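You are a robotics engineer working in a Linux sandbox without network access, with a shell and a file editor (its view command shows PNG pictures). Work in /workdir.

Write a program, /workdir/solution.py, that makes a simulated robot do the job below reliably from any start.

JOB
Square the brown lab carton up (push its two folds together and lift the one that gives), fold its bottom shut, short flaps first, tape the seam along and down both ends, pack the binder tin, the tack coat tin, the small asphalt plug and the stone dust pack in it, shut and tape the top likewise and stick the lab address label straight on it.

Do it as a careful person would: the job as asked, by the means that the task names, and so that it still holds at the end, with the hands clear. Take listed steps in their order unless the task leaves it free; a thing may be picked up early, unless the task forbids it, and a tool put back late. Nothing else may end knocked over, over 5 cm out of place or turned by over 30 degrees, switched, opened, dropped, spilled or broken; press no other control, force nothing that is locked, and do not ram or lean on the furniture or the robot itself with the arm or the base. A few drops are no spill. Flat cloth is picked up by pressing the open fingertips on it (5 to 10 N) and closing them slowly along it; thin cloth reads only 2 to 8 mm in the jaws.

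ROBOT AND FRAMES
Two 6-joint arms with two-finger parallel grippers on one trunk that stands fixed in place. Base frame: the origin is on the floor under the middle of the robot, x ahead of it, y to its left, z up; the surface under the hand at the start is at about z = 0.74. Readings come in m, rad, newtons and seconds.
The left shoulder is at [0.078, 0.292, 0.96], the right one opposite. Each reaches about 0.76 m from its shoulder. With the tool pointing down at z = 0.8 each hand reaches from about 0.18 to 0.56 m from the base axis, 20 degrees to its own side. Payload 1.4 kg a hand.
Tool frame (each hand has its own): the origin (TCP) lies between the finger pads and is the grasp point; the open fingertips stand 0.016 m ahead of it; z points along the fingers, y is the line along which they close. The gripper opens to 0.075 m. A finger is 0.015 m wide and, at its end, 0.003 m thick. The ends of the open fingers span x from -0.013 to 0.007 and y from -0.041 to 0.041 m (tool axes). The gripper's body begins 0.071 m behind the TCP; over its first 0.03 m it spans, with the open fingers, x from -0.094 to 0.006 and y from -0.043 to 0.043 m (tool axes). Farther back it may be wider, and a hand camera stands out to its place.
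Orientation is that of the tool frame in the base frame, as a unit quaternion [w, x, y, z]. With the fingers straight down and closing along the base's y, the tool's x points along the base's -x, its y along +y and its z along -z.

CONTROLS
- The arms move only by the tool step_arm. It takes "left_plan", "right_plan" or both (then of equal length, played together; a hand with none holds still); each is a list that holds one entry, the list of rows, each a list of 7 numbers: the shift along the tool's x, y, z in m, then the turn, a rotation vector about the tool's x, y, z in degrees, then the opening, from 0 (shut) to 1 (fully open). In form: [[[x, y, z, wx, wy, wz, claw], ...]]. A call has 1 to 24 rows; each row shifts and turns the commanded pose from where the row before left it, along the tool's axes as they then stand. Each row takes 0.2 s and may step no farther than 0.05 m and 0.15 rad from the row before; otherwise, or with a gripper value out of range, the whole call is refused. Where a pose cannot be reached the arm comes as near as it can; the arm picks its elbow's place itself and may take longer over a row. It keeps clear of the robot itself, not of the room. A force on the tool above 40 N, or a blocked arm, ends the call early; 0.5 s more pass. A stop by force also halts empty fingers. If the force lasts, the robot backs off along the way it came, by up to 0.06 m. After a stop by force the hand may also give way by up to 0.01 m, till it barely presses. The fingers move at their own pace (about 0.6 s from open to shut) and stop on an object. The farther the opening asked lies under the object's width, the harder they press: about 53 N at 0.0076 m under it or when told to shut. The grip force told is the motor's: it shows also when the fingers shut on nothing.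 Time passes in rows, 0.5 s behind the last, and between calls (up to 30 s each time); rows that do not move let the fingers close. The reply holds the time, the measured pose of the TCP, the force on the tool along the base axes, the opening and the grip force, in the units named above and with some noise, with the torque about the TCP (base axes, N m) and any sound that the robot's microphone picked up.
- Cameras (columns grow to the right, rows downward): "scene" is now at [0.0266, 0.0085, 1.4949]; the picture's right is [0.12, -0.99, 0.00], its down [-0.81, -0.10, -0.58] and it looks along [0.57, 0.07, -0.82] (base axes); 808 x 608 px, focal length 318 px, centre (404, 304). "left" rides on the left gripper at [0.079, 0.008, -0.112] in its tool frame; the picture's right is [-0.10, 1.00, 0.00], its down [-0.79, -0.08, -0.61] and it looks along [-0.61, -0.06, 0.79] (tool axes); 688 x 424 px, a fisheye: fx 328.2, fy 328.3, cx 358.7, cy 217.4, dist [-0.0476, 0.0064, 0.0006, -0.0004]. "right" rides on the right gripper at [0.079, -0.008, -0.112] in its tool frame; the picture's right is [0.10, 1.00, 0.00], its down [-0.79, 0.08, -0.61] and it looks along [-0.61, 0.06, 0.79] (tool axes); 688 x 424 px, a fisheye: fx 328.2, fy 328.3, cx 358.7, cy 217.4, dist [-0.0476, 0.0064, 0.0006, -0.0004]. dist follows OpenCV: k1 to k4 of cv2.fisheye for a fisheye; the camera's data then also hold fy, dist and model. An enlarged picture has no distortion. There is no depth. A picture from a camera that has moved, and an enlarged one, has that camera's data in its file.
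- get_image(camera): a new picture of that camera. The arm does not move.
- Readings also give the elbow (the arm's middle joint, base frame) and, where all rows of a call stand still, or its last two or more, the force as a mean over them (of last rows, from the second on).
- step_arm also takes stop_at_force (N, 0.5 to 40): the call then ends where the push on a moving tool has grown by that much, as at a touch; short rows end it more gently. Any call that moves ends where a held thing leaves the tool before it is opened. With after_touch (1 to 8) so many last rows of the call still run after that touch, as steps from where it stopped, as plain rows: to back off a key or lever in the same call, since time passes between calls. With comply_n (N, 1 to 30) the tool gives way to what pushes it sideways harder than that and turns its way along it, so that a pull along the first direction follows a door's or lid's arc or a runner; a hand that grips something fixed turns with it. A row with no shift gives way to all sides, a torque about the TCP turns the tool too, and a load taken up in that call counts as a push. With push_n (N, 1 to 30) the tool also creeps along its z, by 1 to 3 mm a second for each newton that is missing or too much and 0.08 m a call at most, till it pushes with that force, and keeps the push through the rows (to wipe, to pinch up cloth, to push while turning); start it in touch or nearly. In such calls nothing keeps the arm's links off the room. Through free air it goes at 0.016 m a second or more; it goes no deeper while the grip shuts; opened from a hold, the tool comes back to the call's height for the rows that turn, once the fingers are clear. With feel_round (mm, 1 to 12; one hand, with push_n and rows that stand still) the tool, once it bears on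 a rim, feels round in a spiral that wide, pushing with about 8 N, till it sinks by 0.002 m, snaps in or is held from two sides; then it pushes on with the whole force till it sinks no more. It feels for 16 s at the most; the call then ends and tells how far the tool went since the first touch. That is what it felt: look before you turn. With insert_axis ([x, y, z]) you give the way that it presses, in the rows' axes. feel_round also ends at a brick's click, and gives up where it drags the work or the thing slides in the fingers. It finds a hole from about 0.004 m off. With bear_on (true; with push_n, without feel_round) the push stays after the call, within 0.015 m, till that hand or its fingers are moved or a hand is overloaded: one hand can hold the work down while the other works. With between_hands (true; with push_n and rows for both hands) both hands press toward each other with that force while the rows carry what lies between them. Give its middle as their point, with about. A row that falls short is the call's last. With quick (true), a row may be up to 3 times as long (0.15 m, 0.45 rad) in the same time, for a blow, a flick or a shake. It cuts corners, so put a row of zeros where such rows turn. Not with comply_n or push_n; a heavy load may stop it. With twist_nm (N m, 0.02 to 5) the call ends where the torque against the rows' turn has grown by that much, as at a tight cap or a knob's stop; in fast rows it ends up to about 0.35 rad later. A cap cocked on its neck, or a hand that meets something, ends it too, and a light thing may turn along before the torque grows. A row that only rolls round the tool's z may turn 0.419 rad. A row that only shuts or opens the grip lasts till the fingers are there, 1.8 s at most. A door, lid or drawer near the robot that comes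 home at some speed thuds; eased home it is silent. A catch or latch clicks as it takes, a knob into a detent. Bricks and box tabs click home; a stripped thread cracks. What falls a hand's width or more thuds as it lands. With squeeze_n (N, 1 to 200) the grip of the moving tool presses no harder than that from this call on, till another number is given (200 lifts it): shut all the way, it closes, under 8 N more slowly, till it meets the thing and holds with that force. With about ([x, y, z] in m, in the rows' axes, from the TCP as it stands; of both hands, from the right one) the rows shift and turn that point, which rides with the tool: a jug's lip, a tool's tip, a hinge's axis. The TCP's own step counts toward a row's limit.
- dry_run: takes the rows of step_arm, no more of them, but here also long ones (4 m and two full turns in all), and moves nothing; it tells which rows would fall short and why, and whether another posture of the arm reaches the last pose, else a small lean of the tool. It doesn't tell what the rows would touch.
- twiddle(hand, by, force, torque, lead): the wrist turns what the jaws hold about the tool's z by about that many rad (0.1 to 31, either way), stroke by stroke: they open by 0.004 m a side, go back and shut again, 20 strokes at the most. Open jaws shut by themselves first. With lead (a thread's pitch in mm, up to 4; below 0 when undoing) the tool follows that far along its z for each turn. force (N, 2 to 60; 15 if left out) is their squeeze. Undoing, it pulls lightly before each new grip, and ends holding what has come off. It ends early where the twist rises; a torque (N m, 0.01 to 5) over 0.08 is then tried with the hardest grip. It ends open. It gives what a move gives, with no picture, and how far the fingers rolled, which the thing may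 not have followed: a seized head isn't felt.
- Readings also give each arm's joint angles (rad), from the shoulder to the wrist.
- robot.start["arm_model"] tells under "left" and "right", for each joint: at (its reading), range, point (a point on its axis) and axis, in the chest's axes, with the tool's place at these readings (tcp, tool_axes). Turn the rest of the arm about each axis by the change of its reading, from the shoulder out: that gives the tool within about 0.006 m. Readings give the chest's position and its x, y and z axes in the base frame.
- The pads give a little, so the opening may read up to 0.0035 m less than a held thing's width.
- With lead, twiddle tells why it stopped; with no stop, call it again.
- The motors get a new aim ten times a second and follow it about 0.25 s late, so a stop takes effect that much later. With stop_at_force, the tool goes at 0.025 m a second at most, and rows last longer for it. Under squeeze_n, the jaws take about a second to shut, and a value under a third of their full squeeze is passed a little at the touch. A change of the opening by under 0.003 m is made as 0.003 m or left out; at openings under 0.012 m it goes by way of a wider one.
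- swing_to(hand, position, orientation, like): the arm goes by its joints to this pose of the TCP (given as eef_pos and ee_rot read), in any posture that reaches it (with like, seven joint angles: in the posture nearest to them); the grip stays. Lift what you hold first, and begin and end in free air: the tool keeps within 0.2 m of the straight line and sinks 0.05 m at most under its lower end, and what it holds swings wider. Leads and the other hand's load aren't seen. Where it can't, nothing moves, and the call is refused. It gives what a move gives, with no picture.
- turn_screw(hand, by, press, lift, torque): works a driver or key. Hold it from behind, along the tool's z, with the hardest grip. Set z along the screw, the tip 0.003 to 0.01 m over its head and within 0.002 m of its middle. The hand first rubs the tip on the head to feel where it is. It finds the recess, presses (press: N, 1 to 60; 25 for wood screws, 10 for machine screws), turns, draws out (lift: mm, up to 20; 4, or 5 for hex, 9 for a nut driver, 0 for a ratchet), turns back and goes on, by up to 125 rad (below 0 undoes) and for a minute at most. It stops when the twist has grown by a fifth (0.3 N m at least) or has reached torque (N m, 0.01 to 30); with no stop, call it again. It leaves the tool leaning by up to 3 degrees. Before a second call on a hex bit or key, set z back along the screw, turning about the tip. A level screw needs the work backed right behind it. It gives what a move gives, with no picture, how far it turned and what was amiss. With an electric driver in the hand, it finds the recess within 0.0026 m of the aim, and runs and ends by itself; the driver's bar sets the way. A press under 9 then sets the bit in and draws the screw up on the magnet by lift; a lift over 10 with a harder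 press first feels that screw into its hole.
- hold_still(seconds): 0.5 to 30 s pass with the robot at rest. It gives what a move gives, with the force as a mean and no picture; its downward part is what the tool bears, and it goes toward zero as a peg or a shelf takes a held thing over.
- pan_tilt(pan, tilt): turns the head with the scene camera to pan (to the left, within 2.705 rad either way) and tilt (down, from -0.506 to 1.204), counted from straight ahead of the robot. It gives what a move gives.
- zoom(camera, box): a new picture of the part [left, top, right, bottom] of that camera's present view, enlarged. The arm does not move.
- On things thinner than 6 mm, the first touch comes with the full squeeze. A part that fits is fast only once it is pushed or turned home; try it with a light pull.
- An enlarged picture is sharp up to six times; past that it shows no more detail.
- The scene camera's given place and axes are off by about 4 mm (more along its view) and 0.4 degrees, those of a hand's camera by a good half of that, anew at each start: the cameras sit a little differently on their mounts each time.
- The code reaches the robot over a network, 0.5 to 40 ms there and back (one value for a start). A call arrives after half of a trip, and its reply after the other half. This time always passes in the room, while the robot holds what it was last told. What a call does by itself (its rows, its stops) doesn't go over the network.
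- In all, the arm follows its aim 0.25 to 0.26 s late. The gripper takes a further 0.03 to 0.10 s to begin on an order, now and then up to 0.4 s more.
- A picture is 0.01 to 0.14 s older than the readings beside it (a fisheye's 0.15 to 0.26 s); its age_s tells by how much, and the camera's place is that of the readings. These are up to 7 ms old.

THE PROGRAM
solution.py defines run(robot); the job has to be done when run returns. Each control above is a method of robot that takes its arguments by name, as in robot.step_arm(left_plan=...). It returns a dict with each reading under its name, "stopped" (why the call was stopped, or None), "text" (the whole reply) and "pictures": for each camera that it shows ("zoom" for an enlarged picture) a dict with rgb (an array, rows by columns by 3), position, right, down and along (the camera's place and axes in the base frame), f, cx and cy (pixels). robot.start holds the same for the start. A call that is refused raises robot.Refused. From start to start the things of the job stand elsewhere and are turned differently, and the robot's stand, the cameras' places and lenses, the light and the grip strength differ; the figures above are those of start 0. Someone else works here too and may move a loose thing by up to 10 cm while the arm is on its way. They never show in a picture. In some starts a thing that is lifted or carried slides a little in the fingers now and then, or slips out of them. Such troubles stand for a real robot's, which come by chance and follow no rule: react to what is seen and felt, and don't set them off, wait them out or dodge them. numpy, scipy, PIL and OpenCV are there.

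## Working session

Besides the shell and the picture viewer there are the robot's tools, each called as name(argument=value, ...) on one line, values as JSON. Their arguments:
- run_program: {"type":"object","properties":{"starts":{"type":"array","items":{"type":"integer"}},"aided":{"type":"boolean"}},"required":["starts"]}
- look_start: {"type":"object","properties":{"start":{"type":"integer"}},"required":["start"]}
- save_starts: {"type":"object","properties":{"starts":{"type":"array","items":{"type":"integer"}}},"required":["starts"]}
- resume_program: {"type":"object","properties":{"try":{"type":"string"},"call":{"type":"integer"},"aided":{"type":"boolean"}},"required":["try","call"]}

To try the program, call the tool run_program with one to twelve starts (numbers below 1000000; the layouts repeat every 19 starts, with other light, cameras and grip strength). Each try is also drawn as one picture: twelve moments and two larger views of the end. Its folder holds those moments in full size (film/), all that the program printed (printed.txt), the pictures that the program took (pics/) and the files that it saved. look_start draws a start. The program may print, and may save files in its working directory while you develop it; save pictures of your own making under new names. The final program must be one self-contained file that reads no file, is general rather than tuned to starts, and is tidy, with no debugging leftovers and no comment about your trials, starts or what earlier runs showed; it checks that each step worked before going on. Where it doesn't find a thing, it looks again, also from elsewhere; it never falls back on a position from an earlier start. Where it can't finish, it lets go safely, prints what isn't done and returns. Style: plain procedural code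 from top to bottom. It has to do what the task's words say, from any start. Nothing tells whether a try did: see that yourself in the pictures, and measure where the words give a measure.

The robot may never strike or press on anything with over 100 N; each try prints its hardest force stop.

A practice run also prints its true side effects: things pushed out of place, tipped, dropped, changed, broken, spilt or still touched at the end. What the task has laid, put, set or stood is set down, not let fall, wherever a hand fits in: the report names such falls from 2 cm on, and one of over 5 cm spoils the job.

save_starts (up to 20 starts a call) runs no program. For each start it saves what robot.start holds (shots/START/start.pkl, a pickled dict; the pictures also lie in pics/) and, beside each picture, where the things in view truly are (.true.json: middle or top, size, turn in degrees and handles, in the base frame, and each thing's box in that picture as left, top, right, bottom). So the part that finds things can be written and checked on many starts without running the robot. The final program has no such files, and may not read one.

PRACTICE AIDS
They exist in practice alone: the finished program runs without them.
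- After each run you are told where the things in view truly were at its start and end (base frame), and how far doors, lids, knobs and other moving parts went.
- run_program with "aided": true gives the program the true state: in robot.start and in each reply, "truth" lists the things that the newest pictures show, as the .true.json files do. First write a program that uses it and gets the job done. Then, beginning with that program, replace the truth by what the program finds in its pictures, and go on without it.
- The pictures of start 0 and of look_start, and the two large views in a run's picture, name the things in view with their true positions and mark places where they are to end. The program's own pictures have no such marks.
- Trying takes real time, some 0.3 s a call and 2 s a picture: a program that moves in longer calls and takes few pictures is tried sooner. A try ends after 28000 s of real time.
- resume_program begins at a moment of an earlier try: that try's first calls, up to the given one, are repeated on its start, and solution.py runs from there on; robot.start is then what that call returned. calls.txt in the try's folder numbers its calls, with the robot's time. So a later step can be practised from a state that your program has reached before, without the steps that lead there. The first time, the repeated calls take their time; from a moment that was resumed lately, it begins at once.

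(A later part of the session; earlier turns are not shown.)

```bash
cd /workdir; cat dev/kin.py; cat dev/lib.py
```

```text
import numpy as np
from scipy.spatial.transform import Rotation as Rot

SIDE = {"left": 1.0, "right": -1.0}
LOW = np.array([-2.583, -1.535, 0.035, -1.535, -1.535, -2.059])
HIGH = np.array([2.583, 2.059, 3.054, 1.535, 1.535, 2.059])
UPPER, FORE, FORE_BEND, WRIST, HAND, CRANK = 0.2639, 0.2522, 0.2402, 0.074, 0.1662, 0.044


def unit(v):
    v = np.asarray(v, float)
    return v / np.linalg.norm(v)


def rot(axis, deg):
    return Rot.from_rotvec(unit(axis) * np.radians(deg)).as_matrix()


def fk(hand, q):
    """q: azimuth, shoulder, elbow, wrist pitch, wrist yaw, roll. Gives TCP, axes and joint points."""
    az = q[0]
    r = np.array([np.cos(az), np.sin(az), 0.0]); n = np.array([-r[1], r[0], 0.0]); up = np.array([0, 0, 1.0])
    d = lambda a: r * np.sin(a) + up * np.cos(a)
    s = np.array([0.06, 0.3 * SIDE[hand], 0.96]) + 0.02 * r
    e = s + UPPER * d(q[1])
    w = e + FORE * d(q[1] + q[2] - FORE_BEND)
    ph = q[1] + q[2] + q[3]
    c = w + WRIST * d(ph)
    z = d(ph) * np.cos(q[4]) + n * np.sin(q[4])
    x0 = d(ph + np.pi / 2); y0 = np.cross(z, x0)
    x = x0 * np.cos(q[5]) + y0 * np.sin(q[5])
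    R = np.column_stack([x, np.cross(z, x), z])
    return c + HAND * z + CRANK * x, R, [s, e, w, c]


def ik(hand, p, R):
    z, x = R[:, 2], R[:, 0]
    c = np.asarray(p) - HAND * z - CRANK * x - np.array([0.06, 0.3 * SIDE[hand], 0.96])
    az = np.arctan2(c[1], c[0])
    r = np.array([np.cos(az), np.sin(az), 0.0]); n = np.array([-r[1], r[0], 0.0])
    yaw = np.arcsin(np.clip(z @ n, -1, 1))
    ph = np.arctan2(z @ r, z[2]) % (2 * np.pi)
    if ph > 1.75 * np.pi:
        ph -= 2 * np.pi
    x0 = r * np.cos(ph) - np.array([0, 0, 1.0]) * np.sin(ph)
    roll = np.arctan2(x @ np.cross(z, x0), x @ x0)
    u, v = c @ r - 0.02 - WRIST * np.sin(ph), c[2] - WRIST * np.cos(ph)
    cs = (u * u + v * v - UPPER ** 2 - FORE ** 2) / (2 * UPPER * FORE)
    if abs(cs) > 1:
        return None
    b = np.arccos(cs)
    sh = np.arctan2(u, v) - np.arctan2(FORE * np.sin(b), UPPER + FORE * cs)
    el = b + FORE_BEND
    return np.array([az, sh, el, ph - sh - el, yaw, roll])


def margin(hand, p, R):
    q = ik(hand, p, R)
    if q is None:
        return -1.0
    return min(np.min(q - LOW), np.min(HIGH - q), q[2] - FORE_BEND - 0.15)
import time, pickle, os, sys
import numpy as np
from kin import *
from PIL import Image
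np.set_printoptions(precision=4,suppress=True,linewidth=220)
DOWN=np.diag([-1.0,1,-1])
X,Y,Z=np.eye(3)
ST={}
def pose(h):
    r=ST['r']; w,x,y,z=r[h+'_ee_rot']
    return np.array(r[h+'_eef_pos']),Rot.from_quat([x,y,z,w]).as_matrix()
def quat(R):
    x,y,z,w=Rot.from_matrix(R).as_quat(); return [w,x,y,z]
def rv(R): return Rot.from_matrix(R).as_rotvec()
def begin(robot):
    ST.update(robot=robot,r=robot.start,cmd={},claw={},t0=time.time(),n=0,truth={})
    for h in SIDE:
        ST['cmd'][h]=pose(h); w=robot.start[h+'_grip_width']
        ST['claw'][h]=0.0 if robot.start[h+'_grasp_force']>3 else min(1.0,w/0.075)
    note(robot.start); ST['V']={}
    if robot.start['time']>0.5:
        import glob
        key=np.hstack(stamp(robot.start)); best=(1e9,None)
        for f in sorted(glob.glob('/workdir/runs/*/cmdlog.pkl'))[::-1][:60]:
            try: L=pickle.load(open(f,'rb'))
            except Exception: continue
            for k in L:
                d=np.abs((np.hstack(k)-key)*[0.002,1,1,1,1,1,1]).max()
                if d<best[0]-1e-9: best=(d,L[k],f)
        if best[0]>0.008: print('no command log for this moment',key,best[0])
        else: ST['cmd'],ST['claw'],T,ST['V']=pickle.loads(best[1]); ST['truth']={**T,**ST['truth']}
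def stamp(r): return (r['time'],tuple(r['left_eef_pos']),tuple(r['right_eef_pos']))
LOG={}
def log_state():
    LOG[stamp(ST['r'])]=pickle.dumps((ST['cmd'],ST['claw'],ST['truth'],ST['V']))
    if len(LOG)%10==0: save_log()
def save_log():
    if LOG: pickle.dump(LOG,open('cmdlog.pkl','wb'))
import atexit; atexit.register(save_log)
def note(r):
    for t in r.get('truth',[]) or []: ST['truth'][t['name']]=t
def call(name,**kw):
    r=getattr(ST['robot'],name)(**kw); ST['n']+=1; note(r)
    if 'left_eef_pos' in r: ST['r']=r
    log_state()
    return r
def tool(az=0,pitch=0,roll=0,yaw=0):
    """tool down, pitched forward by pitch, heading az, rolled about own z"""
    return rot(Z,az)@rot(Y,-pitch)@DOWN@rot(X,-yaw)@rot(Z,roll)
def play(paths,**kw):
    """paths: hand -> list of (p,R,claw) one per row"""
    n=len(next(iter(paths.values()))); r=None
    for i in range(0,n,24):
        args={}
        for h,path in paths.items():
            p,R=ST['cmd'][h]; rows=[]
            for p1,R1,c in path[i:i+24]:
                rows.append([*map(float,R.T@(p1-p)),*map(float,np.degrees(rv(R.T@R1))),float(c)]); p,R=p1,R1
            args[h+'_plan']=[rows]; ST['cmd'][h]=(p,R); ST['claw'][h]=c
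        r=call('step_arm',**args,**kw)
        if 'out of reach' in r['text']:
            raise RuntimeError([l for l in r['text'].split('\n') if 'out of reach' in l])
        if r['stopped']:
            for h in paths: ST['cmd'][h]=pose(h)
            log_state(); break
    return r
def between(a,b,s):
    return a[0]+(b[0]-a[0])*s, a[1]@Rot.from_rotvec(rv(a[1].T@b[1])*s).as_matrix()
def nrows(a,b,step,turn): return max(1,int(np.ceil(max(np.linalg.norm(b[0]-a[0])/step,np.linalg.norm(rv(a[1].T@b[1]))/turn)-1e-6)))
def move2(goals,step=0.03,turn=0.12,claw=None,**kw):
    """goals: hand -> list of (p,R) waypoints, equal length"""
    paths={h:[] for h in goals}; cur={h:ST['cmd'][h] for h in goals}
    for k in range(len(next(iter(goals.values())))):
        nxt={h:(np.array(g[k][0],float) if g[k][0] is not None else cur[h][0], g[k][1] if g[k][1] is not None else cur[h][1]) for h,g in goals.items()}
        n=max(nrows(cur[h],nxt[h],step,turn) for h in goals)
        for h in goals:
            c=ST['claw'][h] if claw is None else (claw.get(h,ST['claw'][h]) if isinstance(claw,dict) else claw)
            paths[h]+=[(*between(cur[h],nxt[h],(i+1)/n),c) for i in range(n)]
        cur=nxt
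    return play(paths,**kw)
def move(h,p=None,R=None,**kw): return move2({h:[(p,R)]},**kw)
def shift(h,d,**kw): return move(h,ST['cmd'][h][0]+np.array(d,float),None,**kw)
def grip(h,c,n=1,**kw): return play({h:[(*ST['cmd'][h],c)]*n},**kw)
def jpath(h,a,b,step=0.04,turn=0.13):
    qa,qb=ik(h,*a),ik(h,*b)
    assert qb is not None, ('unreachable',h,b[0])
    if margin(h,*b)<0: print('  !! limit',h,b[0],qb)
    n=1
    while True:
        P=[a]+[fk(h,qa+(qb-qa)*(i+1)/n)[:2] for i in range(n)]
        if all(nrows(P[i],P[i+1],step,turn)==1 for i in range(n)): return P[1:]
        n+=1
def travel2(goals,claw=None,**kw):
    paths={}
    for h,ws in goals.items():
        cur=ST['cmd'][h]; P=[]
        for p,R in ws:
            b=(np.array(p,float),R); P+=jpath(h,cur,b,**kw); cur=b
        c=ST['claw'][h] if claw is None else (claw.get(h,ST['claw'][h]) if isinstance(claw,dict) else claw)
        paths[h]=[(p,R,c) for p,R in P]
    n=max(map(len,paths.values()))
    return play({h:P+[P[-1]]*(n-len(P)) for h,P in paths.items()})
def travel(h,p,R,**kw): return travel2({h:[(p,R)]},**kw)
def show(tag,*hs):
    r=ST['r']; s=f"[{ST['n']}] {tag} t={r['time']} rt={time.time()-ST['t0']:.0f}"
    for h in hs:
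        p,R=pose(h); pc,Rc=ST['cmd'][h]
        s+=f" | {h[0]} p={p} e={((p-pc)*1000).round(1)} er={np.degrees(rv(R@Rc.T)).round(1)} F={r[h+'_force']} w={r[h+'_grip_width']}"
    snd=[l for l in r['text'].split('\n') if 'sound' in l or 'heard' in l or 'short' in l]
    print(s,r['stopped'] or '',*snd,flush=True)
def snap(name,cam='scene',box=None):
    r=call('zoom',camera=cam,box=[float(b) for b in box]) if box is not None else call('get_image',camera=cam)
    pic=r['pictures']['zoom' if box is not None else cam]
    if name:
        Image.fromarray(pic['rgb']).save(name+'.png'); pickle.dump(dict(pic,state={k:v for k,v in ST['r'].items() if k not in('pictures','text')},truth=r.get('truth')),open(name+'.pkl','wb'))
    if box is None: ST['cam_'+cam]=pic
    return pic
def project(pic,P):
    d=np.asarray(P,float)-pic['position']; x,y,z=d@pic['right'],d@pic['down'],d@pic['along']
    if pic.get('model')=='fisheye':
        r=np.hypot(x,y)+1e-12; th=np.arctan2(r,z); k=pic['dist']
        td=th*(1+k[0]*th**2+k[1]*th**4+k[2]*th**6+k[3]*th**8)
        return np.stack([pic['cx']+pic['f']*td*x/r,pic['cy']+pic.get('fy',pic['f'])*td*y/r],-1)
    return np.stack([pic['cx']+pic['f']*x/z,pic['cy']+pic['f']*y/z],-1)
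def ray(pic,uv):
    uv=np.asarray(uv,float); x=(uv[...,0]-pic['cx'])/pic['f']; y=(uv[...,1]-pic['cy'])/pic.get('fy',pic['f']); z=np.ones_like(x)
    if pic.get('model')=='fisheye':
        td=np.hypot(x,y)+1e-12; th=td.copy(); k=pic['dist']
        for _ in range(8): th=td/(1+k[0]*th**2+k[1]*th**4+k[2]*th**6+k[3]*th**8)
        x,y,z=x/td*np.sin(th),y/td*np.sin(th),np.cos(th)
    d=x[...,None]*pic['right']+y[...,None]*pic['down']+z[...,None]*pic['along']
    return d/np.linalg.norm(d,axis=-1,keepdims=True)
def on_level(pic,uv,z):
    d=ray(pic,uv); return pic['position']+d*((z-pic['position'][2])/d[...,2])[...,None]
def snap_at(name,P,half):
    """zoomed scene picture round a point"""
    pic=ST.get('cam_scene') or ST['robot'].start['pictures'].get('scene') or snap(None)
    ST['cam_scene']=pic
    u,v=project(pic,P); w=half*pic['f']/((np.array(P)-pic['position'])@pic['along'])
    return snap(name,'scene',[max(0,u-w*1.33),max(0,v-w),min(808,u+w*1.33),min(608,v+w)])
def angles():
    return ' '.join(f"{n[17:].replace(' ','_')}={t['now']:.0f}" for n,t in sorted(ST['truth'].items()) if 'now' in t)
def tipto(tip,R): return (np.array(tip,float)-0.016*R[:,2],R)
def short():
    T=ST['truth']; s=''
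    for n in('right wall','left wall','back wall','left bottom flap','right bottom flap','front bottom flap','back bottom flap','left top flap','right top flap','front top flap','back top flap'):
        t=T.get('brown lab carton '+n)
        if t: s+=' %s=%.0f'%(''.join(w[0] for w in n.split()),t['now'])
    t=T.get('brown lab carton inside',{})
    return s+f" in={t.get('top')} {t.get('yaw')}"
KP=np.array([80,80,80,10,10,10.])
def jac(h,q):
    p,R,_=fk(h,q); J=np.zeros((6,6))
    for i in range(6):
        d=q.copy(); d[i]+=1e-5; p1,R1,_=fk(h,d); J[:3,i]=(p1-p)/1e-5; J[3:,i]=rv(R1@R.T)/1e-5
    return J
def loaded(h,p,R,F,at=None,M=None):
    """commanded pose that makes the hand at (p,R) push with force F at the point at"""
    q=ik(h,p,R); at=p+0.016*R[:,2] if at is None else at
    W=np.r_[F,np.cross(at-p,F)+(0 if M is None else M)]
    return fk(h,q+jac(h,q).T@W/KP)[:2]
def joints(tag,h):
    q=ik(h,*pose(h)); qc=ik(h,*ST['cmd'][h]); r=ST['r']
    tau=jac(h,q).T@np.r_[r[h+'_force'],r[h+'_wrist_torque']]
    print('   ',tag,h,'dq',(q-qc).round(3),'tau',tau.round(2),'k',(tau/(q-qc)).round(0))
def _quad(a,b,c,d,n=5,m=4):
    s=np.linspace(0,1,n)[:,None,None]; t=np.linspace(0,1,m)[None,:,None]
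    a,b,c,d=map(np.array,(a,b,c,d))
    return ((1-s)*((1-t)*a+t*b)+s*((1-t)*c+t*d)).reshape(-1,3)
def _box(x,y,z,n=0.015):
    g=[np.linspace(a,b,max(2,int(round(abs(b-a)/n))+1)) for a,b in(x,y,z)]
    return np.stack(np.meshgrid(*g),-1).reshape(-1,3)
def hand_points(w=0.0):
    P=[]
    for s in(1,-1):
        for t0,t1 in((0,0),(0.003,0.026)):
            P.append(_quad([-0.008,s*(w/2+t0),0.016],[0.007,s*(w/2+t0),0.016],[-0.06,s*(w/2+t1),-0.042],[0.016,s*(w/2+t1),-0.042],8,5))
        P.append(_box((-0.092,0.018),(s*w/2,s*(w/2+0.028)),(-0.062,-0.046)))
    P.append(_box((-0.096,0.02),(-0.045,0.045),(-0.08,-0.056))); P.append(_box((-0.096,-0.08),(-0.058,0),(-0.06,-0.046)))
    P.append(_box((-0.08,-0.01),(-0.035,0.035),(-0.135,-0.08),0.02)); P.append(_box((-0.1,-0.08),(-0.035,0.035),(-0.105,-0.08),0.02))
    P.append(_box((0.07,0.1),(-0.02,0.02),(-0.135,-0.105))); P.append(_box((0,0.07),(-0.005,0.005),(-0.125,-0.115)))
    P.append(_box((-0.085,0.0),(-0.042,0.042),(-0.2,-0.135),0.03))
    return np.vstack(P)
def box_dist(P,c,R,half):
    d=np.abs((P-c)@R)-half
    return np.linalg.norm(np.maximum(d,0),axis=-1)+np.minimum(d.max(-1),0)
def cyl_dist(P,c,r,top):
    d=np.stack([np.linalg.norm(P[...,:2]-np.array(c)[:2],axis=-1)-r,P[...,2]-top],-1)
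    return np.linalg.norm(np.maximum(d,0),axis=-1)+np.minimum(d.max(-1),0)
def gaps(p,R,w=0.0,T=None):
    T=T or ST['truth']; P=p+hand_points(w)@R.T; o={}
    t=T.get('label feeder')
    if t: o['feeder']=box_dist(P,np.array(t['centre']),rot(Z,t['yaw']),np.array(t['size'])/2).min()
    t=T.get('lab address label')
    if t: o['label']=box_dist(P,np.array(t['centre']),rot(Z,t['yaw']),np.array([0.038,0.057,0.001])).min()
    t=T.get('red tape gun')
    if t:
        G=rot(Z,t['yaw']); c=np.array(t['centre'])
        o['gun']=min(cyl_dist(P,c+G@[0.036,0.009,0],0.054,0.798).min(),cyl_dist(P,c+G@[0.142,-0.05,0],0.025,0.798).min(),box_dist(P,c+G@[-0.092,-0.018,0],G,np.array([0.062,0.011,0.018])).min())
    for n in('binder tin','tack coat tin','small asphalt plug','stone dust pack'):
        if n in T: o['items']=min(o.get('items',1),cyl_dist(P,T[n]['centre'],0.045 if 'pack' in n else 0.028,0.778).min())
    return {k:round(float(v),3) for k,v in o.items()}
def carton_frame():
    t=ST['truth']['brown lab carton inside']; yaw=t['yaw']; a=np.radians(yaw); u=np.array([np.cos(a),np.sin(a),0]); v=np.cross(Z,u)
    return np.array([*t['top'][:2],0.74])+0.0445*v,u,v,yaw
def wrist_force(h,at=None):
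    """force that the hand exerts at the point at (fingertip), from the wrist's deflection; only the part across the arm"""
    p,R=pose(h); q=ik(h,p,R); qc=ik(h,*ST['cmd'][h]); J=jac(h,q); at=p+0.016*R[:,2] if at is None else at
    Jp=J[:3]+np.cross(J[3:].T,at-p).T
    tau=KP*(qc-q); W=np.array([.04,.04,.04,1,1,1])[:,None]
    return np.linalg.lstsq(W*Jp.T,W[:,0]*tau,rcond=None)[0],tau
def body_gap(h,p,R,w=0):
    q=ik(h,p,R)
    if q is None: return -1
    H=p+hand_points(w)@R.T; s,e,wr,c=fk(h,q)[2]; d=unit(e-s); t=np.clip((H-s)@d,0,0.264)
    return min(np.maximum(H[:,0]-0.145,H[:,2]-0.86).min()-0.015,np.linalg.norm(H-s-t[:,None]*d,axis=1).min()-0.045,
               cyl_dist(H,(0.06,0.3*SIDE[h]),0.06,0.96).min(),np.hypot(H[:,0],H[:,1]).min()-0.05,min(np.hypot(*wr[:2]),np.hypot(*c[:2]))-0.095)
def apart(a,b,wa=0,wb=0):
    from scipy.spatial import cKDTree
    return round(float(cKDTree(a[0]+hand_points(wa)@a[1].T).query(b[0]+hand_points(wb)@b[1].T)[0].min()),3)
def tip(h):
    p,R=pose(h); return p+0.016*R[:,2]
def cs(a): return np.cos(np.radians(a)),np.sin(np.radians(a))
def arm_points(h,p,R,w=0):
    """points and radii that cover hand, wrist and forearm"""
    H=p+hand_points(w)@R.T; q=ik(h,p,R)
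    if q is None: return H,np.zeros(len(H))
    s,e,wr,c=fk(h,q)[2]; L=np.vstack([np.linspace(e,wr,8),np.linspace(wr,c,3)])
    return np.vstack([H,L]),np.r_[np.zeros(len(H)),np.full(len(L),0.04)]
def arms_apart(a,b,wa=0,wb=0):
    from scipy.spatial.distance import cdist
    A,ra=arm_points('left',*a,wa); B,rb=arm_points('right',*b,wb)
    return round(float((cdist(A,B)-ra[:,None]-rb).min()),3)
def dry(paths):
    args={}
    for h,P in paths.items():
        p,R=ST['cmd'][h]; rows=[]
        for p1,R1 in P:
            rows.append([*map(float,R.T@(p1-p)),*map(float,np.degrees(rv(R.T@R1))),0.0]); p,R=p1,R1
        args[h+'_plan']=[rows]
    return call('dry_run',**args)['text']
def touch(h,d,force=10,step=0.002):
    """move by d until contact; returns measured TCP at contact or None"""
    p,R=ST['cmd'][h]; d=np.array(d,float); n=int(np.ceil(np.linalg.norm(d)/step))
    r=play({h:[(p+d*(i+1)/n,R,ST['claw'][h]) for i in range(n)]},stop_at_force=force)
    if r['stopped']: ST['last_stop']=r['stopped']; return pose(h)[0]
def settle(h,p,tol=0.001,n=5,axes=(1,1,1)):
    """nudge the command until the measured TCP is at p"""
    for k in range(n):
        e=(p-pose(h)[0])*axes
        if np.abs(e).max()<tol: return
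        shift(h,e)
def finger(P,R,side,w=0.075):
    """pose that puts the inner edge of one fingertip at P; side: +1 the +y finger"""
    return (np.array(P,float)-0.016*R[:,2]-side*w/2*R[:,1],R)
def ftip(h,side,w=None):
    p,R=pose(h); w=ST['r'][h+'_grip_width'] if w is None else w
    return p+0.016*R[:,2]+side*w/2*R[:,1]
def gun_frame():
    t=ST['truth']['red tape gun']; return np.array(t['centre']),rot(Z,t['yaw']),t['yaw']
def park(claw=None):
    travel2({'left':[([0.3,0.4,1.0],tool(0))],'right':[([0.3,-0.4,1.0],tool(0))]},claw=claw)
def tr(n):
    t=ST['truth'].get(n,{}); return {k:t[k] for k in('centre','yaw','tilt') if k in t}
def box_pose():
    """centre of the four walls, u (along the seam), a (tube axis, bottom to top), from the truth"""
    T=ST['truth']; g=lambda n,k: np.array(T['brown lab carton '+n][k])
    l,r=g('left wall','centre'),g('right wall','centre')
    return (l+r)/2,unit(r-l),-unit(g('left wall','axis')+g('right wall','axis'))
def side_tool(n,d,gam):
    """tool that meets a wall (inward normal n), leaning by gam along d; camera toward the wall"""
    z=cs(gam)[0]*n+cs(gam)[1]*d; x=cs(gam)[1]*n-cs(gam)[0]*d
    return np.column_stack([x,np.cross(z,x),z])
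def edge(P,R):
    """pose that puts the camera-side edge of the fingertips at P"""
    return (np.array(P,float)-0.016*R[:,2]-0.007*R[:,0],R)
def etip(h):
    p,R=pose(h); return p+0.016*R[:,2]+0.007*R[:,0]
def fresh():
    for n in [n for n in ST['truth'] if 'carton' in n]: ST.setdefault('old',{})[n]=ST['truth'].pop(n)
    snap(None); miss=[n for n in ST['old'] if n not in ST['truth']]
    for n in miss: ST['truth'][n]=ST['old'][n]
    return [n[17:] for n in miss]

def squeeze_pose(h,c,u,phi,out=0.0,f=0,gam=42):
    n=u*SIDE[h]; R=side_tool(n,-cs(phi)[0]*Z+cs(phi)[1]*np.cross(Z,u),gam); P=c-n*(0.129+out)
    return loaded(h,*edge(P,R),f*n,at=P) if f else edge(P,R)
def carry(xy,yaw,phi=20):
    fresh(); c,u,a=box_pose(); u=unit(u*[1,1,0])
    if u[1]>0: u=-u
    y0=np.degrees(np.arctan2(u[1],u[0])); c1=np.array([*xy,c[2]]); U=lambda y:np.array([*cs(y),0])
    travel2({h:[squeeze_pose(h,c+0.05*Z,u,phi,0.06),squeeze_pose(h,c,u,phi,0.02)] for h in SIDE},claw=1)
    W=[(c,y0,0,0),(c,y0,0,12),(c+0.02*Z,y0,0,12)]+[(c+(c1-c)*s+0.02*Z,y0+(yaw-y0)*s,0,12) for s in np.linspace(0,1,6)[1:]]+[(c1,yaw,0,12),(c1,yaw,0,0),(c1,yaw,0.03,0),(c1+0.04*Z,yaw,0.06,0)]
    move2({h:[squeeze_pose(h,p,U(y),phi,o,f) for p,y,o,f in W] for h in SIDE},step=0.008)
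GRIP=np.array([-0.055,-0.018,0.003]); GT=np.diag([1.,-1,-1]); ROLLER=GT@(np.array([0.142,-0.0505,0])-GRIP); GCOM=GT@(np.array([0.01,0,0])-GRIP)
def gun_pose(P,u,lam,F=(0,0,0),h='right'):
    """command that puts the roller's middle at P, handle leading by lam, pushing with F"""
    v=np.cross(Z,u); x=-cs(lam)[0]*Z+cs(lam)[1]*u; R=np.column_stack([x,np.cross(v,x),v]); p=P-R@ROLLER
    W=4.9*Z; F=np.array(F,float)
    return loaded(h,p,R,F+W,at=p,M=np.cross(R@ROLLER,F)+np.cross(R@GCOM,W))
def roller(h='right'):
    p,R=pose(h); return p+R@ROLLER
def flat_frame():
    c,u,a=box_pose(); u=unit(u*[1,1,0]); u=u if u[1]<0 else -u
    return c,u,np.cross(Z,u),np.degrees(np.arctan2(u[1],u[0]))
```

```bash
cd /workdir; for f in e16 e17 e19 e22 e25 e29 e30 e32 mock; do echo "#### $f"; cat dev/$f.py; done; cat dev/use.sh
```

```text
#### e16
from lib import *
def run(robot):
    begin(robot); park(claw={'left':0,'right':0.7})
    snap(None); g,G,gy=gun_frame(); R=tool(gy)
    P=g+G@[-0.078,-0.018,0]; P[2]=0.772
    travel('right',P+0.1*Z,R); move('right',P+0.01*Z,step=0.015); settle('right',P); snap('a','right')
    grip('right',0,n=4); show('grip','right')
    shift('right',0.05*Z,step=0.01); call('hold_still',seconds=1); show('lift','right'); print(ST['r']['right_wrist_torque'],ST['r']['right_grasp_force']); snap(None); print(tr('red tape gun')); snap('b','right'); snap_at('b2',P+[0.08,0,0.05],0.2)
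    shift('right',-0.17*Y,step=0.02); move('right',P-0.17*Y+0.005*Z,step=0.01); grip('right',0.7,n=3); shift('right',0.12*Z); snap(None); print(tr('red tape gun'))
    c,u,v,yaw=carton_frame(); R0=tool(yaw+90)
    a=c-0.04*u; b=c+0.21*u
    travel2({'left':[tipto(a+0.1*Z,R0)],'right':[tipto(b+0.1*Z,R0)]},claw=0)
    move2({'left':[tipto(a+0.035*Z,R0)],'right':[tipto(b+0.035*Z,R0)]},step=0.015)
    move2({'left':[tipto(a+0.003*Z,R0)],'right':[tipto(b+0.003*Z,R0)]},step=0.005); show('press','left','right')
    d=0.10*u-0.03*v
    move2({'left':[tipto(a+d*1.05+0.003*Z,R0)],'right':[tipto(b+d*1.05+0.003*Z,R0)]},step=0.012); show('drag','left','right')
    move2({'left':[tipto(a+d+0.08*Z,R0)],'right':[tipto(b+d+0.08*Z,R0)]})
    snap('c'); c1,u,v,yaw=carton_frame(); print(c1-c,d,yaw)
    F=np.array([u,v,Z]); c=c1
    RL=rot(v,-40)@tool(yaw+90,0); RR=rot(v,30)@tool(yaw+90,0)
    A=c-0.125*u; B=c+0.295*u
    pl=lambda P: finger(P,RL,-1,0.006); pr=lambda P: finger(P,RR,1,0.006)
    print(gaps(*pl(A-0.012*u)),gaps(*pr(B+0.012*u)))
    travel2({'left':[pl(A-0.015*u+0.12*Z),pl(A-0.015*u+0.04*Z)],'right':[pr(B+0.02*u+0.12*Z),pr(B+0.02*u+0.04*Z)]})
    move2({'left':[pl(A-0.015*u+0.02*Z)],'right':[pr(B+0.02*u+0.02*Z)]},step=0.01)
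    l0=touch('left',-0.04*Z); shift('left',0.008*Z)
    r0=touch('right',-0.04*Z)
    print('touch',F@(ftip('left',-1,0.006)-A),F@(ftip('right',1,0.006)-B))
    settle('right',r0+0.007*Z); settle('left',l0+0.001*Z)
    for k in range(7):
        move2({'left':[(ST['cmd']['left'][0]+0.004*u+0.7*(l0[2]+0.001-pose('left')[0][2])*Z,None)],'right':[(ST['cmd']['right'][0]-0.006*u+0.7*(r0[2]+0.007-pose('right')[0][2])*Z,None)]})
        gap=(ftip('right',1,0.006)-ftip('left',-1,0.006))@u
        print((F@wrist_force('left')[0]).round(1),(F@wrist_force('right')[0]).round(1),F@(pose('left')[0]-l0),F@(pose('right')[0]-r0),round(gap,4))
    TL=ftip('left',-1,0.006); TR=ftip('right',1,0.006); ST['V'].update(TL=TL,TR=TR,RL=RL,RR=RR,F=F)
    for f,z in((4,0),(8,0.0),(10,0.015),(10,0.035),(14,0.035),(17,0.035),(20,0.035),(23,0.035)):
        d=unit(TR+z*Z-TL)
        move2({'left':[loaded('left',*pl(TL),f*d-1*Z)],'right':[loaded('right',*pr(TR+z*Z),-f*d+0.5*Z)]},step=0.006); snap(None)
        T=ST['truth']
        print(f,z,(F@wrist_force('left')[0]).round(1),(F@wrist_force('right')[0]).round(1),F@(ftip('left',-1,0.006)-TL),F@(ftip('right',1,0.006)-TR),T['brown lab carton left wall']['now'],T['brown lab carton back wall']['centre'],ST['r']['stopped'] or '')
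        if T['brown lab carton left wall']['now']>8 or ST['r']['stopped']: break
#### e17
from lib import *
def run(robot):
    begin(robot); V=ST['V']; F=V['F']; u,v,_=F; TL,TR=V['TL'],V['TR']
    def go(a,f):
        k=np.clip((a-30)/50,0,1); s=0.06*k*u
        RL=rot(v,-20*k)@V['RL']; RR=V['RR']
        A=TL+s+0.001*Z; C=TR+s+0.17*((cs(a)[0]-1)*u+(cs(a)[1]-0.035)*Z); d=unit(C-A)
        move2({'left':[loaded('left',*finger(A,RL,-1,0.006),f*d-1*Z)],'right':[loaded('right',*finger(C,RR,1,0.006),-f*d)]},step=0.01); snap(None)
        T=ST['truth']
        print(a,(F@wrist_force('left')[0]).round(1),(F@wrist_force('right')[0]).round(1),ST['r']['left_force'],ST['r']['right_force'],F@(ftip('left',-1,0.006)-A),F@(ftip('right',1,0.006)-C),T['brown lab carton left wall']['now'],T['brown lab carton back wall']['centre'],ST['r']['stopped'] or '')
    for a in(20,30,45,60,75,90,100,110): go(a,11 if a<50 else 9)
    snap_at('a',TL+0.15*u+0.08*Z,0.25)
    a0=110
    for f in(6,4,2,0): go(110,f)
    for a in(100,90,80): go(a,0)
    move2({'left':[(ST['cmd']['left'][0]-0.03*u+0.01*Z,None)],'right':[(ST['cmd']['right'][0]+0.03*u+0.04*Z,None)]}); snap(None); print(short())
    call('hold_still',seconds=10); snap('b'); print(short())
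#### e19
from lib import *
def run(robot):
    begin(robot)
    ang=lambda: (snap(None),ST['r']['time'],ST['truth']['brown lab carton left wall']['now'])[1:]
    print(ang()); move2({'left':[(ST['cmd']['left'][0]+[-0.01,0.02,0.0],None)],'right':[(ST['cmd']['right'][0]+[0,-0.12,0.0],None)]},step=0.04); print(ang())
    travel2({'left':[([0.3,0.4,0.98],tool(0))],'right':[([0.3,-0.4,0.98],tool(0))]},claw=1); print(ang())
    for k in(4,15): call('hold_still',seconds=k); print(ang())
    print(fresh(),box_pose(),short()); snap('a')
    c,u,a=box_pose(); u=unit(u*[1,1,0]); v=np.cross(Z,u); gam=42
    N={'left':u,'right':-u}
    def hp(h,c,phi,out,f=0):
        R=side_tool(N[h],-cs(phi)[0]*Z+cs(phi)[1]*v,gam); P=c-N[h]*(0.129+out)
        return loaded(h,*edge(P,R),f*N[h],at=P) if f else edge(P,R)
    c=c+0.05*Z
    travel2({h:[hp(h,c+0.07*Z,50,0.05),hp(h,c+0.02*Z,62,0.03)] for h in N})
    move2({h:[hp(h,c,62,0.01)] for h in N},step=0.01)
    for f,o in((0,0),(4,0),(8,0),(12,0)):
        move2({h:[hp(h,c,62,o,f)] for h in N},step=0.005); print(f,etip('left')-c,etip('right')-c,wrist_force('left')[0],wrist_force('right')[0])
    print(fresh(),box_pose(),short()); snap_at('b',c,0.3)
    c1=np.array([0.41,c[1],0.74+0.21])
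    move2({h:[hp(h,c+0.03*Z,62,0,12)] for h in N},step=0.01); print(fresh(),box_pose(),short())
    move2({h:[hp(h,c1,62,0,12)] for h in N},step=0.015); print(fresh(),box_pose(),short())
    move2({h:[hp(h,c1-0.045*Z*k/18,62-5*k,0,12) for k in range(1,19)] for h in N},step=0.015); print(fresh(),box_pose(),short()); snap_at('c',c1,0.3)
    c2=c1.copy(); c2[2]=0.74+0.1355
    move2({h:[hp(h,c2,-28,0,12)] for h in N},step=0.006); print(fresh(),box_pose(),short()); show('down','left','right')
    move2({h:[hp(h,c2,-28,0,6),hp(h,c2,-28,0,0),hp(h,c2,-20,0.03,0)] for h in N},step=0.01); print(fresh(),box_pose(),short())
    travel2({h:[hp(h,c2+0.05*Z,0,0.06)] for h in N}); print(fresh(),box_pose(),short()); snap_at('d',c2,0.3)
#### e22
from lib import *
def run(robot):
    begin(robot); fresh()
    c,u,a=box_pose(); u=unit(u*[1,1,0]); v=np.cross(Z,u); N={'left':u,'right':-u}; T=ST['truth']
    H={h:np.array(T['brown lab carton %s bottom flap'%h]['pivot']) for h in N}; print(H)
    def hp(h,th,off=0.0,f=0):
        r=np.interp(th,[90,150],[0.06,0.048])
        n=N[h]; e=cs(th)[0]*Z+cs(th)[1]*n; out=-cs(th)[0]*n+cs(th)[1]*Z
        gam=np.interp(th,[0,110,150],[40,60,78]); R=side_tool(n,-Z,gam)@rot(Z,180)
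        P=H[h]+r*e+(0.003+off)*out
        return loaded(h,*edge(P,R),-f*out,at=P)
    def rep(tag):
        snap(None); g=lambda n: T['brown lab carton '+n]['now']
        print(tag,ST['r']['time'],g('left bottom flap'),g('right bottom flap'),g('left wall'),box_pose()[0],wrist_force('left')[0].round(1),wrist_force('right')[0].round(1),ST['r']['stopped'] or '')
    def arc(a,b,f=0): move2({h:[hp(h,t,f=f) for t in np.linspace(a,b,int(abs(b-a)/10)+2)[1:]] for h in N},step=0.01)
    arc(65,120,4); rep(120)
    for a,b in((120,130),(130,140),(140,150),(150,160)): arc(a,b,6); rep(b)
    snap_at('a',c+0.05*Z,0.25)
    call('hold_still',seconds=5); rep('5'); arc(160,70); rep('back')
    arc(70,160,6); call('hold_still',seconds=20); rep('25'); arc(160,70); rep('back')
#### e25
from lib import *
def run(robot):
    begin(robot); travel('right',[0.3,-0.4,1.0],tool(0)); print(fresh(),box_pose())
    T=ST['truth']; h='left'
    def rep(tag):
        snap(None); g=lambda n: T['brown lab carton '+n]['now']; c,u,a=box_pose()
        print(tag,ST['r']['time'],'long',g('front bottom flap'),g('back bottom flap'),g('right wall'),c,round(np.degrees(np.arctan2(u[1],u[0])),1),wrist_force(h)[0].round(1),tip(h),ST['r']['stopped'] or '')
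    for name,sg in(('near',1),('far',-1)):
        c,u,a=box_pose(); u=unit(u*[1,1,0]); v=np.cross(Z,u); yaw=np.degrees(np.arctan2(u[1],u[0]))
        n=sg*v; H=c+0.051*Z-0.087*n; R=rot(v,-50)@tool(yaw+90,-6 if sg>0 else 35)
        def hp(th,f=0,up=0):
            e=cs(th)[0]*Z+cs(th)[1]*n
            P=H+0.085*e+up*Z+0.015*u; b=min(8,90-th); F=f*(-cs(b)[0]*Z+cs(b)[1]*n)
            Q=np.array([-0.02,0.005,0.003]) if sg>0 else np.array([0.01,0.012,-0.012])
            return loaded(h,P-R@Q,R,F,at=P)
        def arc(a,b,f): move2({h:[hp(t,f) for t in np.linspace(a,b,int(abs(b-a)/10)+2)[1:]]},step=0.01)
        p,_=hp(0,up=0.03); RW=rot(v,-50)@tool(yaw+90,10 if sg>0 else 35)
        travel2({h:[(p-0.17*u,RW),(p-0.08*u,RW),(p,R)]},claw=0); rep(name)
        move(h,*hp(0,up=0.0),step=0.008); rep('touch'); snap_at(name+'0',c+0.05*Z,0.25)
        move(h,*hp(0,7),step=0.008); rep(0)
        for a,b in((0,15),(15,30),(30,45),(45,60),(60,75),(75,90)):
            arc(a,b,9); rep(b)
            if b==60: snap_at(name+'1',c+0.05*Z,0.25)
        move(h,*hp(90,16)); call('hold_still',seconds=6); rep('held'); snap_at(name+'2',c+0.05*Z,0.25)
        move(h,*hp(90,0)); move2({h:[hp(t,0,0.01) for t in(80,70,60,50,40)]},step=0.015); shift(h,0.02*Z); move(h,ST['cmd'][h][0]-0.17*u,RW); rep('back')
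    c,u,a=box_pose(); u=unit(u*[1,1,0]); v=np.cross(Z,u)
    R=side_tool(u,-Z,60)@rot(Z,180); P=c+0.055*Z-0.05*u
    travel2({h:[tipto(P+0.07*Z-0.1*u,R),tipto(P+0.06*Z,R)]},claw=1); rep('over')
    for z,f in((0.035,0),(0.03,10),(0.015,14),(0,16),(0,22)):
        move(h,*loaded(h,*tipto(P+z*Z,R),-f*Z),step=0.008); rep((z,f))
    snap_at('hold',c+0.05*Z,0.25)
#### e29
from lib import *
def run(robot):
    begin(robot); T=ST['truth']; h='left'
    c,u,v,yaw=flat_frame(); R=side_tool(u,-Z,60)@rot(Z,180); P=c+0.055*Z-0.12*u
    move(h,*tipto(P+0.015*Z,R),step=0.01); move(h,*tipto(P+0.065*Z,R),step=0.01); travel(h,[0.3,0.3,1.0],tool(0))
    carry([0.41,-0.14],-90,phi=30); travel('right',[0.3,-0.45,1.0],tool(0))
    snap(None); g,G,gy=gun_frame(); R=tool(gy); P=g+G@[-0.07,-0.018,0]; P[2]=0.772
    travel('right',P+0.1*Z,R,claw=0.7); move('right',P+0.01*Z,step=0.015); settle('right',P); grip('right',0,n=4)
    move('right',P+0.04*Z,step=0.01); P=P-0.06*Y; move('right',P+0.04*Z,tool(60),turn=0.08); move('right',P+0.005*Z,step=0.008); grip('right',0.7,n=3); shift('right',0.08*Z); snap(None)
    if os.getcwd()=='/tmp/mock': T['red tape gun']=dict(T['red tape gun'],yaw=60,centre=P-rot(Z,60)@[-0.07,-0.018,0.003])
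    g,G,gy=gun_frame(); R=tool(gy-180); P=g+G@GRIP; P[2]=0.772
    travel('right',P+0.08*Z,R); move('right',P+0.01*Z,step=0.015); settle('right',P); grip('right',0,n=4)
    shift('right',0.15*Z,step=0.015)
    fresh(); c,u,v,yaw=flat_frame()
    if os.getcwd()=='/tmp/mock': c=np.array([0.41,-0.14,0.876])
    R=side_tool(u,-Z,55)@rot(Z,180); P=c+0.055*Z-0.06*u
    travel2({h:[tipto(P+0.08*Z-0.15*u,R),tipto(P+0.07*Z,R)]},claw=1)
    for z,f in((0.035,0),(0.03,10),(0.015,14),(0,16),(0,20)): move(h,*loaded(h,*tipto(P+z*Z,R),-f*Z),step=0.008)
    hold=(P,R); fresh()
    if os.getcwd()!='/tmp/mock': c,u,v,yaw=flat_frame()
    ST['V'].update(c=c,u=u); h='right'
    def rep(tag,pic=None):
        r=ST['r']
        if pic: snap_at(pic,c-0.03*u+0.05*Z,0.16)
        d=roller()-c; g=lambda n: T['brown lab carton '+n]['now']; p,R=pose(h); pc,Rc=ST['cmd'][h]
        print(ST['n'],tag,r['time'],'roller',np.array([d@u,d@v,d@Z]).round(3),'lam',round(np.degrees(np.arcsin(R[:,0]@u))),'dq',(ik(h,pc,Rc)-ik(h,p,R)).round(2)[3:],'er',round(np.linalg.norm(rv(R@Rc.T)),2),'box',(flat_frame()[0]-c).round(3),g('front bottom flap'),g('back bottom flap'),r['stopped'] or '',*[l for l in r['text'].split('\n') if 'heard' in l])
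        if r['stopped']: raise SystemExit
    P=lambda a,z: c+a*u+z*Z-0.004*v
    travel2({h:[gun_pose(P(0.28,0.06),u,0),gun_pose(P(0.165,-0.005),u,-5)]}); rep('near')
    move(h,*gun_pose(P(0.141,-0.005),u,-5,-4*u),step=0.006); rep('4N','a')
    move2({h:[gun_pose(P(0.141,0.03),u,-5,-4*u+0.5*Z),gun_pose(P(0.137,0.055),u,-5,-1.5*u+0.5*Z)]},step=0.004); rep('up')
    move2({h:[gun_pose(P(0.128,0.067),u,-5,-0.5*u),gun_pose(P(0.122,0.067),u,-5,-8*Z-1*u)]},step=0.005); rep('corner','b')
    move(h,*gun_pose(P(0.02,0.067),u,-5,-9*Z-1*u),step=0.006); rep('top','c')
    Q,R=hold; move('left',*tipto(Q+0.01*Z,R),step=0.01); move('left',*tipto(Q+0.05*Z-0.05*u,R),step=0.015); rep('left off','d')
    travel('left',[0.36,0.29,0.87],tool(0,0,90,-45)); rep('left away')
    move(h,*gun_pose(P(-0.05,0.067),u,25,-9*Z-1*u),step=0.006,turn=0.04); rep('top','e')
    move(h,*gun_pose(P(-0.11,0.067),u,50,-7*Z-1*u),step=0.006,turn=0.04); rep('top','f'); snap('f2','left')
    for a in(-0.125,-0.135,-0.143):
        move(h,*gun_pose(P(a,0.067),u,52,-5*Z-0.5*u),step=0.004); rep('edge'); 
    snap('g2','left')
    move(h,*gun_pose(P(-0.141,0.0),u,52,-0.5*Z),step=0.004); rep('down','h'); snap('h2','left')
    for lam in(45,38,31,24,17,10):
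        move(h,*gun_pose(P(-0.141,0.0),u,lam,-0.5*Z),step=0.005,turn=0.03); rep('tilt'); snap('t%d'%lam,'left')
        if 'snap' in ST['r']['text']: break
    move(h,*gun_pose(P(-0.18,0.02),u,15),step=0.006); rep('off','i'); snap('i2','left')
#### e30
from lib import *
def run(robot):
    begin(robot); T=ST['truth']; h='right'; V=ST['V']; c,u=V['c'],V['u']; v=np.cross(Z,u)
    P=lambda a,z: c+a*u+z*Z
    move(h,*gun_pose(P(-0.185,0.11),u,5),step=0.015); move(h,*gun_pose(P(0.26,0.11),u,0),step=0.03)
    G=np.array([0.4077,-0.5139,0.772]); R=tool(-120)
    travel(h,G+0.15*Z,R); move(h,G+0.03*Z,step=0.015); settle(h,G+0.012*Z); show('low',h); snap(None); print(tr('red tape gun'))
    move(h,ST['cmd'][h][0]-0.025*Z,step=0.005); show('down',h); grip(h,0.8,n=3); shift(h,0.1*Z); snap('a'); print(tr('red tape gun'))
    fresh(); c,u,v,yaw=flat_frame()
    for h in SIDE:
        n=u*SIDE[h]; W=c-0.129*n+0.02*Z
        R=tool(0,0,90*SIDE[h],-15*SIDE[h]) if h=='left' else tool(0,0,-90,15)
        travel(h,W-0.07*n+0.05*Z-0.03*v,R,claw=1); pic=snap(h+'0',h); a,b=project(pic,W); snap(h+'1',h,[a-110,max(0,b-80),a+110,b+80])
    park(); snap_at('b',c,0.2)
#### e32
from lib import *
def run(robot):
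    begin(robot); T=ST['truth']; h='right'; V=ST['V']; c,u=V['c'],V['u']; v=np.cross(Z,u); LAM=85
    def rep(tag,pic=None):
        r=ST['r']
        if pic: snap(pic)
        d=roller()-c; p,R=pose(h); pc,Rc=ST['cmd'][h]
        print(ST['n'],tag,r['time'],'roller',np.array([d@u,d@v,d@Z]).round(3),'lam',round(np.degrees(np.arctan2(R[:,0]@u,-R[2,0]))),'er',round(np.linalg.norm(rv(R@Rc.T)),2),'box',(flat_frame()[0]-c).round(3),round(flat_frame()[3],1),r['stopped'] or '',*[l for l in r['text'].split('\n') if 'heard' in l or 'short' in l or 'clear' in l])
        if r['stopped']: raise SystemExit
    P=lambda a,z: c+a*u+z*Z-0.002*v
    move(h,*gun_pose(P(0.141,-0.005),u,-5,-4*u),step=0.006)
    move2({h:[gun_pose(P(0.141,0.035),u,-5,-4*u+0.5*Z),gun_pose(P(0.137,0.07),u,-5,-1.5*u+0.5*Z)]},step=0.004)
    move(h,*gun_pose(P(0.118,0.075),u,-5),step=0.005)
    move(h,*gun_pose(P(0.118,0.067),u,-5,-8*Z),step=0.005)
    move(h,*gun_pose(P(0.02,0.067),u,-5,-9*Z-1*u),step=0.006); rep('top')
    R=side_tool(u,-Z,55)@rot(Z,180); Q=c+0.055*Z-0.06*u; move('left',*tipto(Q+0.01*Z,R),step=0.01); move('left',*tipto(Q+0.06*Z-0.05*u,R),step=0.015)
    HIGHP=fk('left',np.array([-0.55,-0.15,1.35,0.3,0,-1.2]))[:2]; travel('left',*HIGHP,claw=0); rep('left up','a')
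    move(h,*gun_pose(P(-0.04,0.067),u,35,-8*Z-1*u),step=0.008,turn=0.05); rep('top')
    move(h,*gun_pose(P(-0.10,0.067),u,LAM,-6*Z),step=0.008,turn=0.05); rep('top'); z=(roller()-c)[2]
    move(h,*gun_pose(P(-0.15,z),u,LAM,-3.5*Z),step=0.004); rep('edge')
    move(h,*gun_pose(P(-0.155,z-0.018),u,LAM),step=0.004); rep('off')
    Q=c+0.055*Z-0.03*u-0.045*v; R=tool(np.degrees(np.arctan2(Q[1]-0.3,Q[0]-0.06)),30,-45)
    travel2({'left':[tipto(Q+0.2*Z,tool(-50,65,-45)),tipto(Q+0.03*Z,R)]}); rep('left over','b')
    move('left',*tipto(Q,R),step=0.008); move('left',*loaded('left',*tipto(Q,R),-13*Z),step=0.008); rep('left press'); show('','left')
    move(h,*gun_pose(P(-0.141,z-0.02),u,LAM,4*u),step=0.004); rep('wall')
    move(h,*gun_pose(P(-0.141,z-0.068),u,LAM,4*u-0.5*Z),step=0.004); rep('down','c'); a=(roller()-c)@u
    move(h,*gun_pose(P(a,z-0.068),u,LAM,0.5*u),step=0.004); rep('eased')
    move('left',*tipto(Q+0.03*Z,R),step=0.01); travel2({'left':[tipto(Q+0.2*Z,tool(-50,65,-45)),HIGHP]})
    for lam in(55,45,38,31,24,17,10):
        move(h,*gun_pose(P(a,z-0.068),u,lam),step=0.008,turn=0.05); rep('tilt')
        if 'snap' in ST['r']['text']: break
    move(h,*gun_pose(P(-0.16,0.0),u,35),step=0.01); move(h,*gun_pose(P(-0.16,0.10),u,35),step=0.015); move(h,*gun_pose(P(0.2,0.11),u,10),step=0.03); rep('back')
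    travel('left',[0.38,0.13,0.93],tool(0,0,90,-15),claw=1); snap('z','left'); snap_at('y',c,0.16)
#### mock
"""kinematic stand-in for the robot: python mock.py script.py start  (static truth, perfect tracking)"""
import sys,runpy,pickle,os
sys.path.insert(0,'/workdir/dev')
from lib import *
from layouts import truth
class Mock:
    class Refused(Exception): pass
    def __init__(s,n,over=None):
        s.start=pickle.load(open(f'/workdir/shots/{n}/start.pkl','rb')); s.T=truth(n); s.T.update(over or {}); s.start['truth']=list(s.T.values())
        s.r={k:v for k,v in s.start.items() if k not in('pictures','truth')}; s.n=0; s.warn=set()
        s.P={}
        for h in SIDE:
            w,x,y,z=s.r[h+'_ee_rot']; s.P[h]=(np.array(s.r[h+'_eef_pos']),Rot.from_quat([x,y,z,w]).as_matrix())
    def reply(s,**k):
        s.n+=1
        for h in SIDE: s.r[h+'_eef_pos']=list(s.P[h][0]); s.r[h+'_ee_rot']=quat(s.P[h][1])
        return dict(s.r,text='',stopped=None,**k)
    def say(s,*a):
        if (s.n,a[0],a[1]) not in s.warn: s.warn.add((s.n,a[0],a[1])); print('   MOCK call',s.n+1,*a)
    def step_arm(s,**kw):
        pl={h:kw[h+'_plan'][0] for h in SIDE if h+'_plan' in kw}
        worst={}
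        for i in range(len(next(iter(pl.values())))):
            for h,rows in pl.items():
                r=np.array(rows[i]); p,R=s.P[h]; s.P[h]=(p+R@r[:3],R@Rot.from_rotvec(np.radians(r[3:6])).as_matrix()); s.r[h+'_grip_width']=0.075*r[6]
                if margin(h,*s.P[h])<0: s.say(h,'limit',s.P[h][0],ik(h,*s.P[h]))
                if -1<body_gap(h,*s.P[h],0.075*r[6])<0: s.say(h,'body',s.P[h][0])
                g=gaps(*s.P[h],0.075*r[6],s.T)
                for k,x in g.items():
                    if x<worst.get((h,k),(0.004,))[0]: worst[h,k]=(x,s.P[h][0])
            d=arms_apart(s.P['left'],s.P['right'],s.r['left_grip_width'],s.r['right_grip_width'])
            if d<0.03: s.say('both','near',d)
        for k,x in worst.items(): s.say(*k,*x)
        return dict(s.reply(),stopped='touch' if 'stop_at_force' in kw else None)
    def get_image(s,camera): return s.reply(pictures={camera:s.start['pictures'][camera]},truth=list(s.T.values()))
    def zoom(s,camera,box): return s.reply(pictures={'zoom':s.start['pictures'][camera]},truth=list(s.T.values()))
    def hold_still(s,seconds): return s.reply()
    def pan_tilt(s,pan,tilt): return s.reply()
if __name__=='__main__':
    f=os.path.abspath(sys.argv[1]); os.makedirs('/tmp/mock',exist_ok=True); os.chdir('/tmp/mock')
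    if sys.argv[2].isdigit(): M=Mock(int(sys.argv[2]))
    else:   # run folder and robot time: the logged state at that moment
        L=pickle.load(open(f'/workdir/runs/{sys.argv[2]}/cmdlog.pkl','rb')); key=[k for k in L if k[0]<=float(sys.argv[3])+0.06][-1]
        cmd,claw,T,V=pickle.loads(L[key]); M=Mock(int(sys.argv[2].split('start')[1])%19,T); M.P=dict(cmd)
        for h,p in zip(SIDE,key[1:]): M.r[h+'_grip_width']=0.075*claw[h]; M.start[h+'_eef_pos']=list(p)
        M.start['time']=key[0]
    runpy.run_path(f)['run'](M)
#!/bin/bash
# make solution.py a thin wrapper round a dev script
{ echo "import sys; sys.path.insert(0,'/workdir/dev')"; cat /workdir/dev/$1; } > /workdir/solution.py
```

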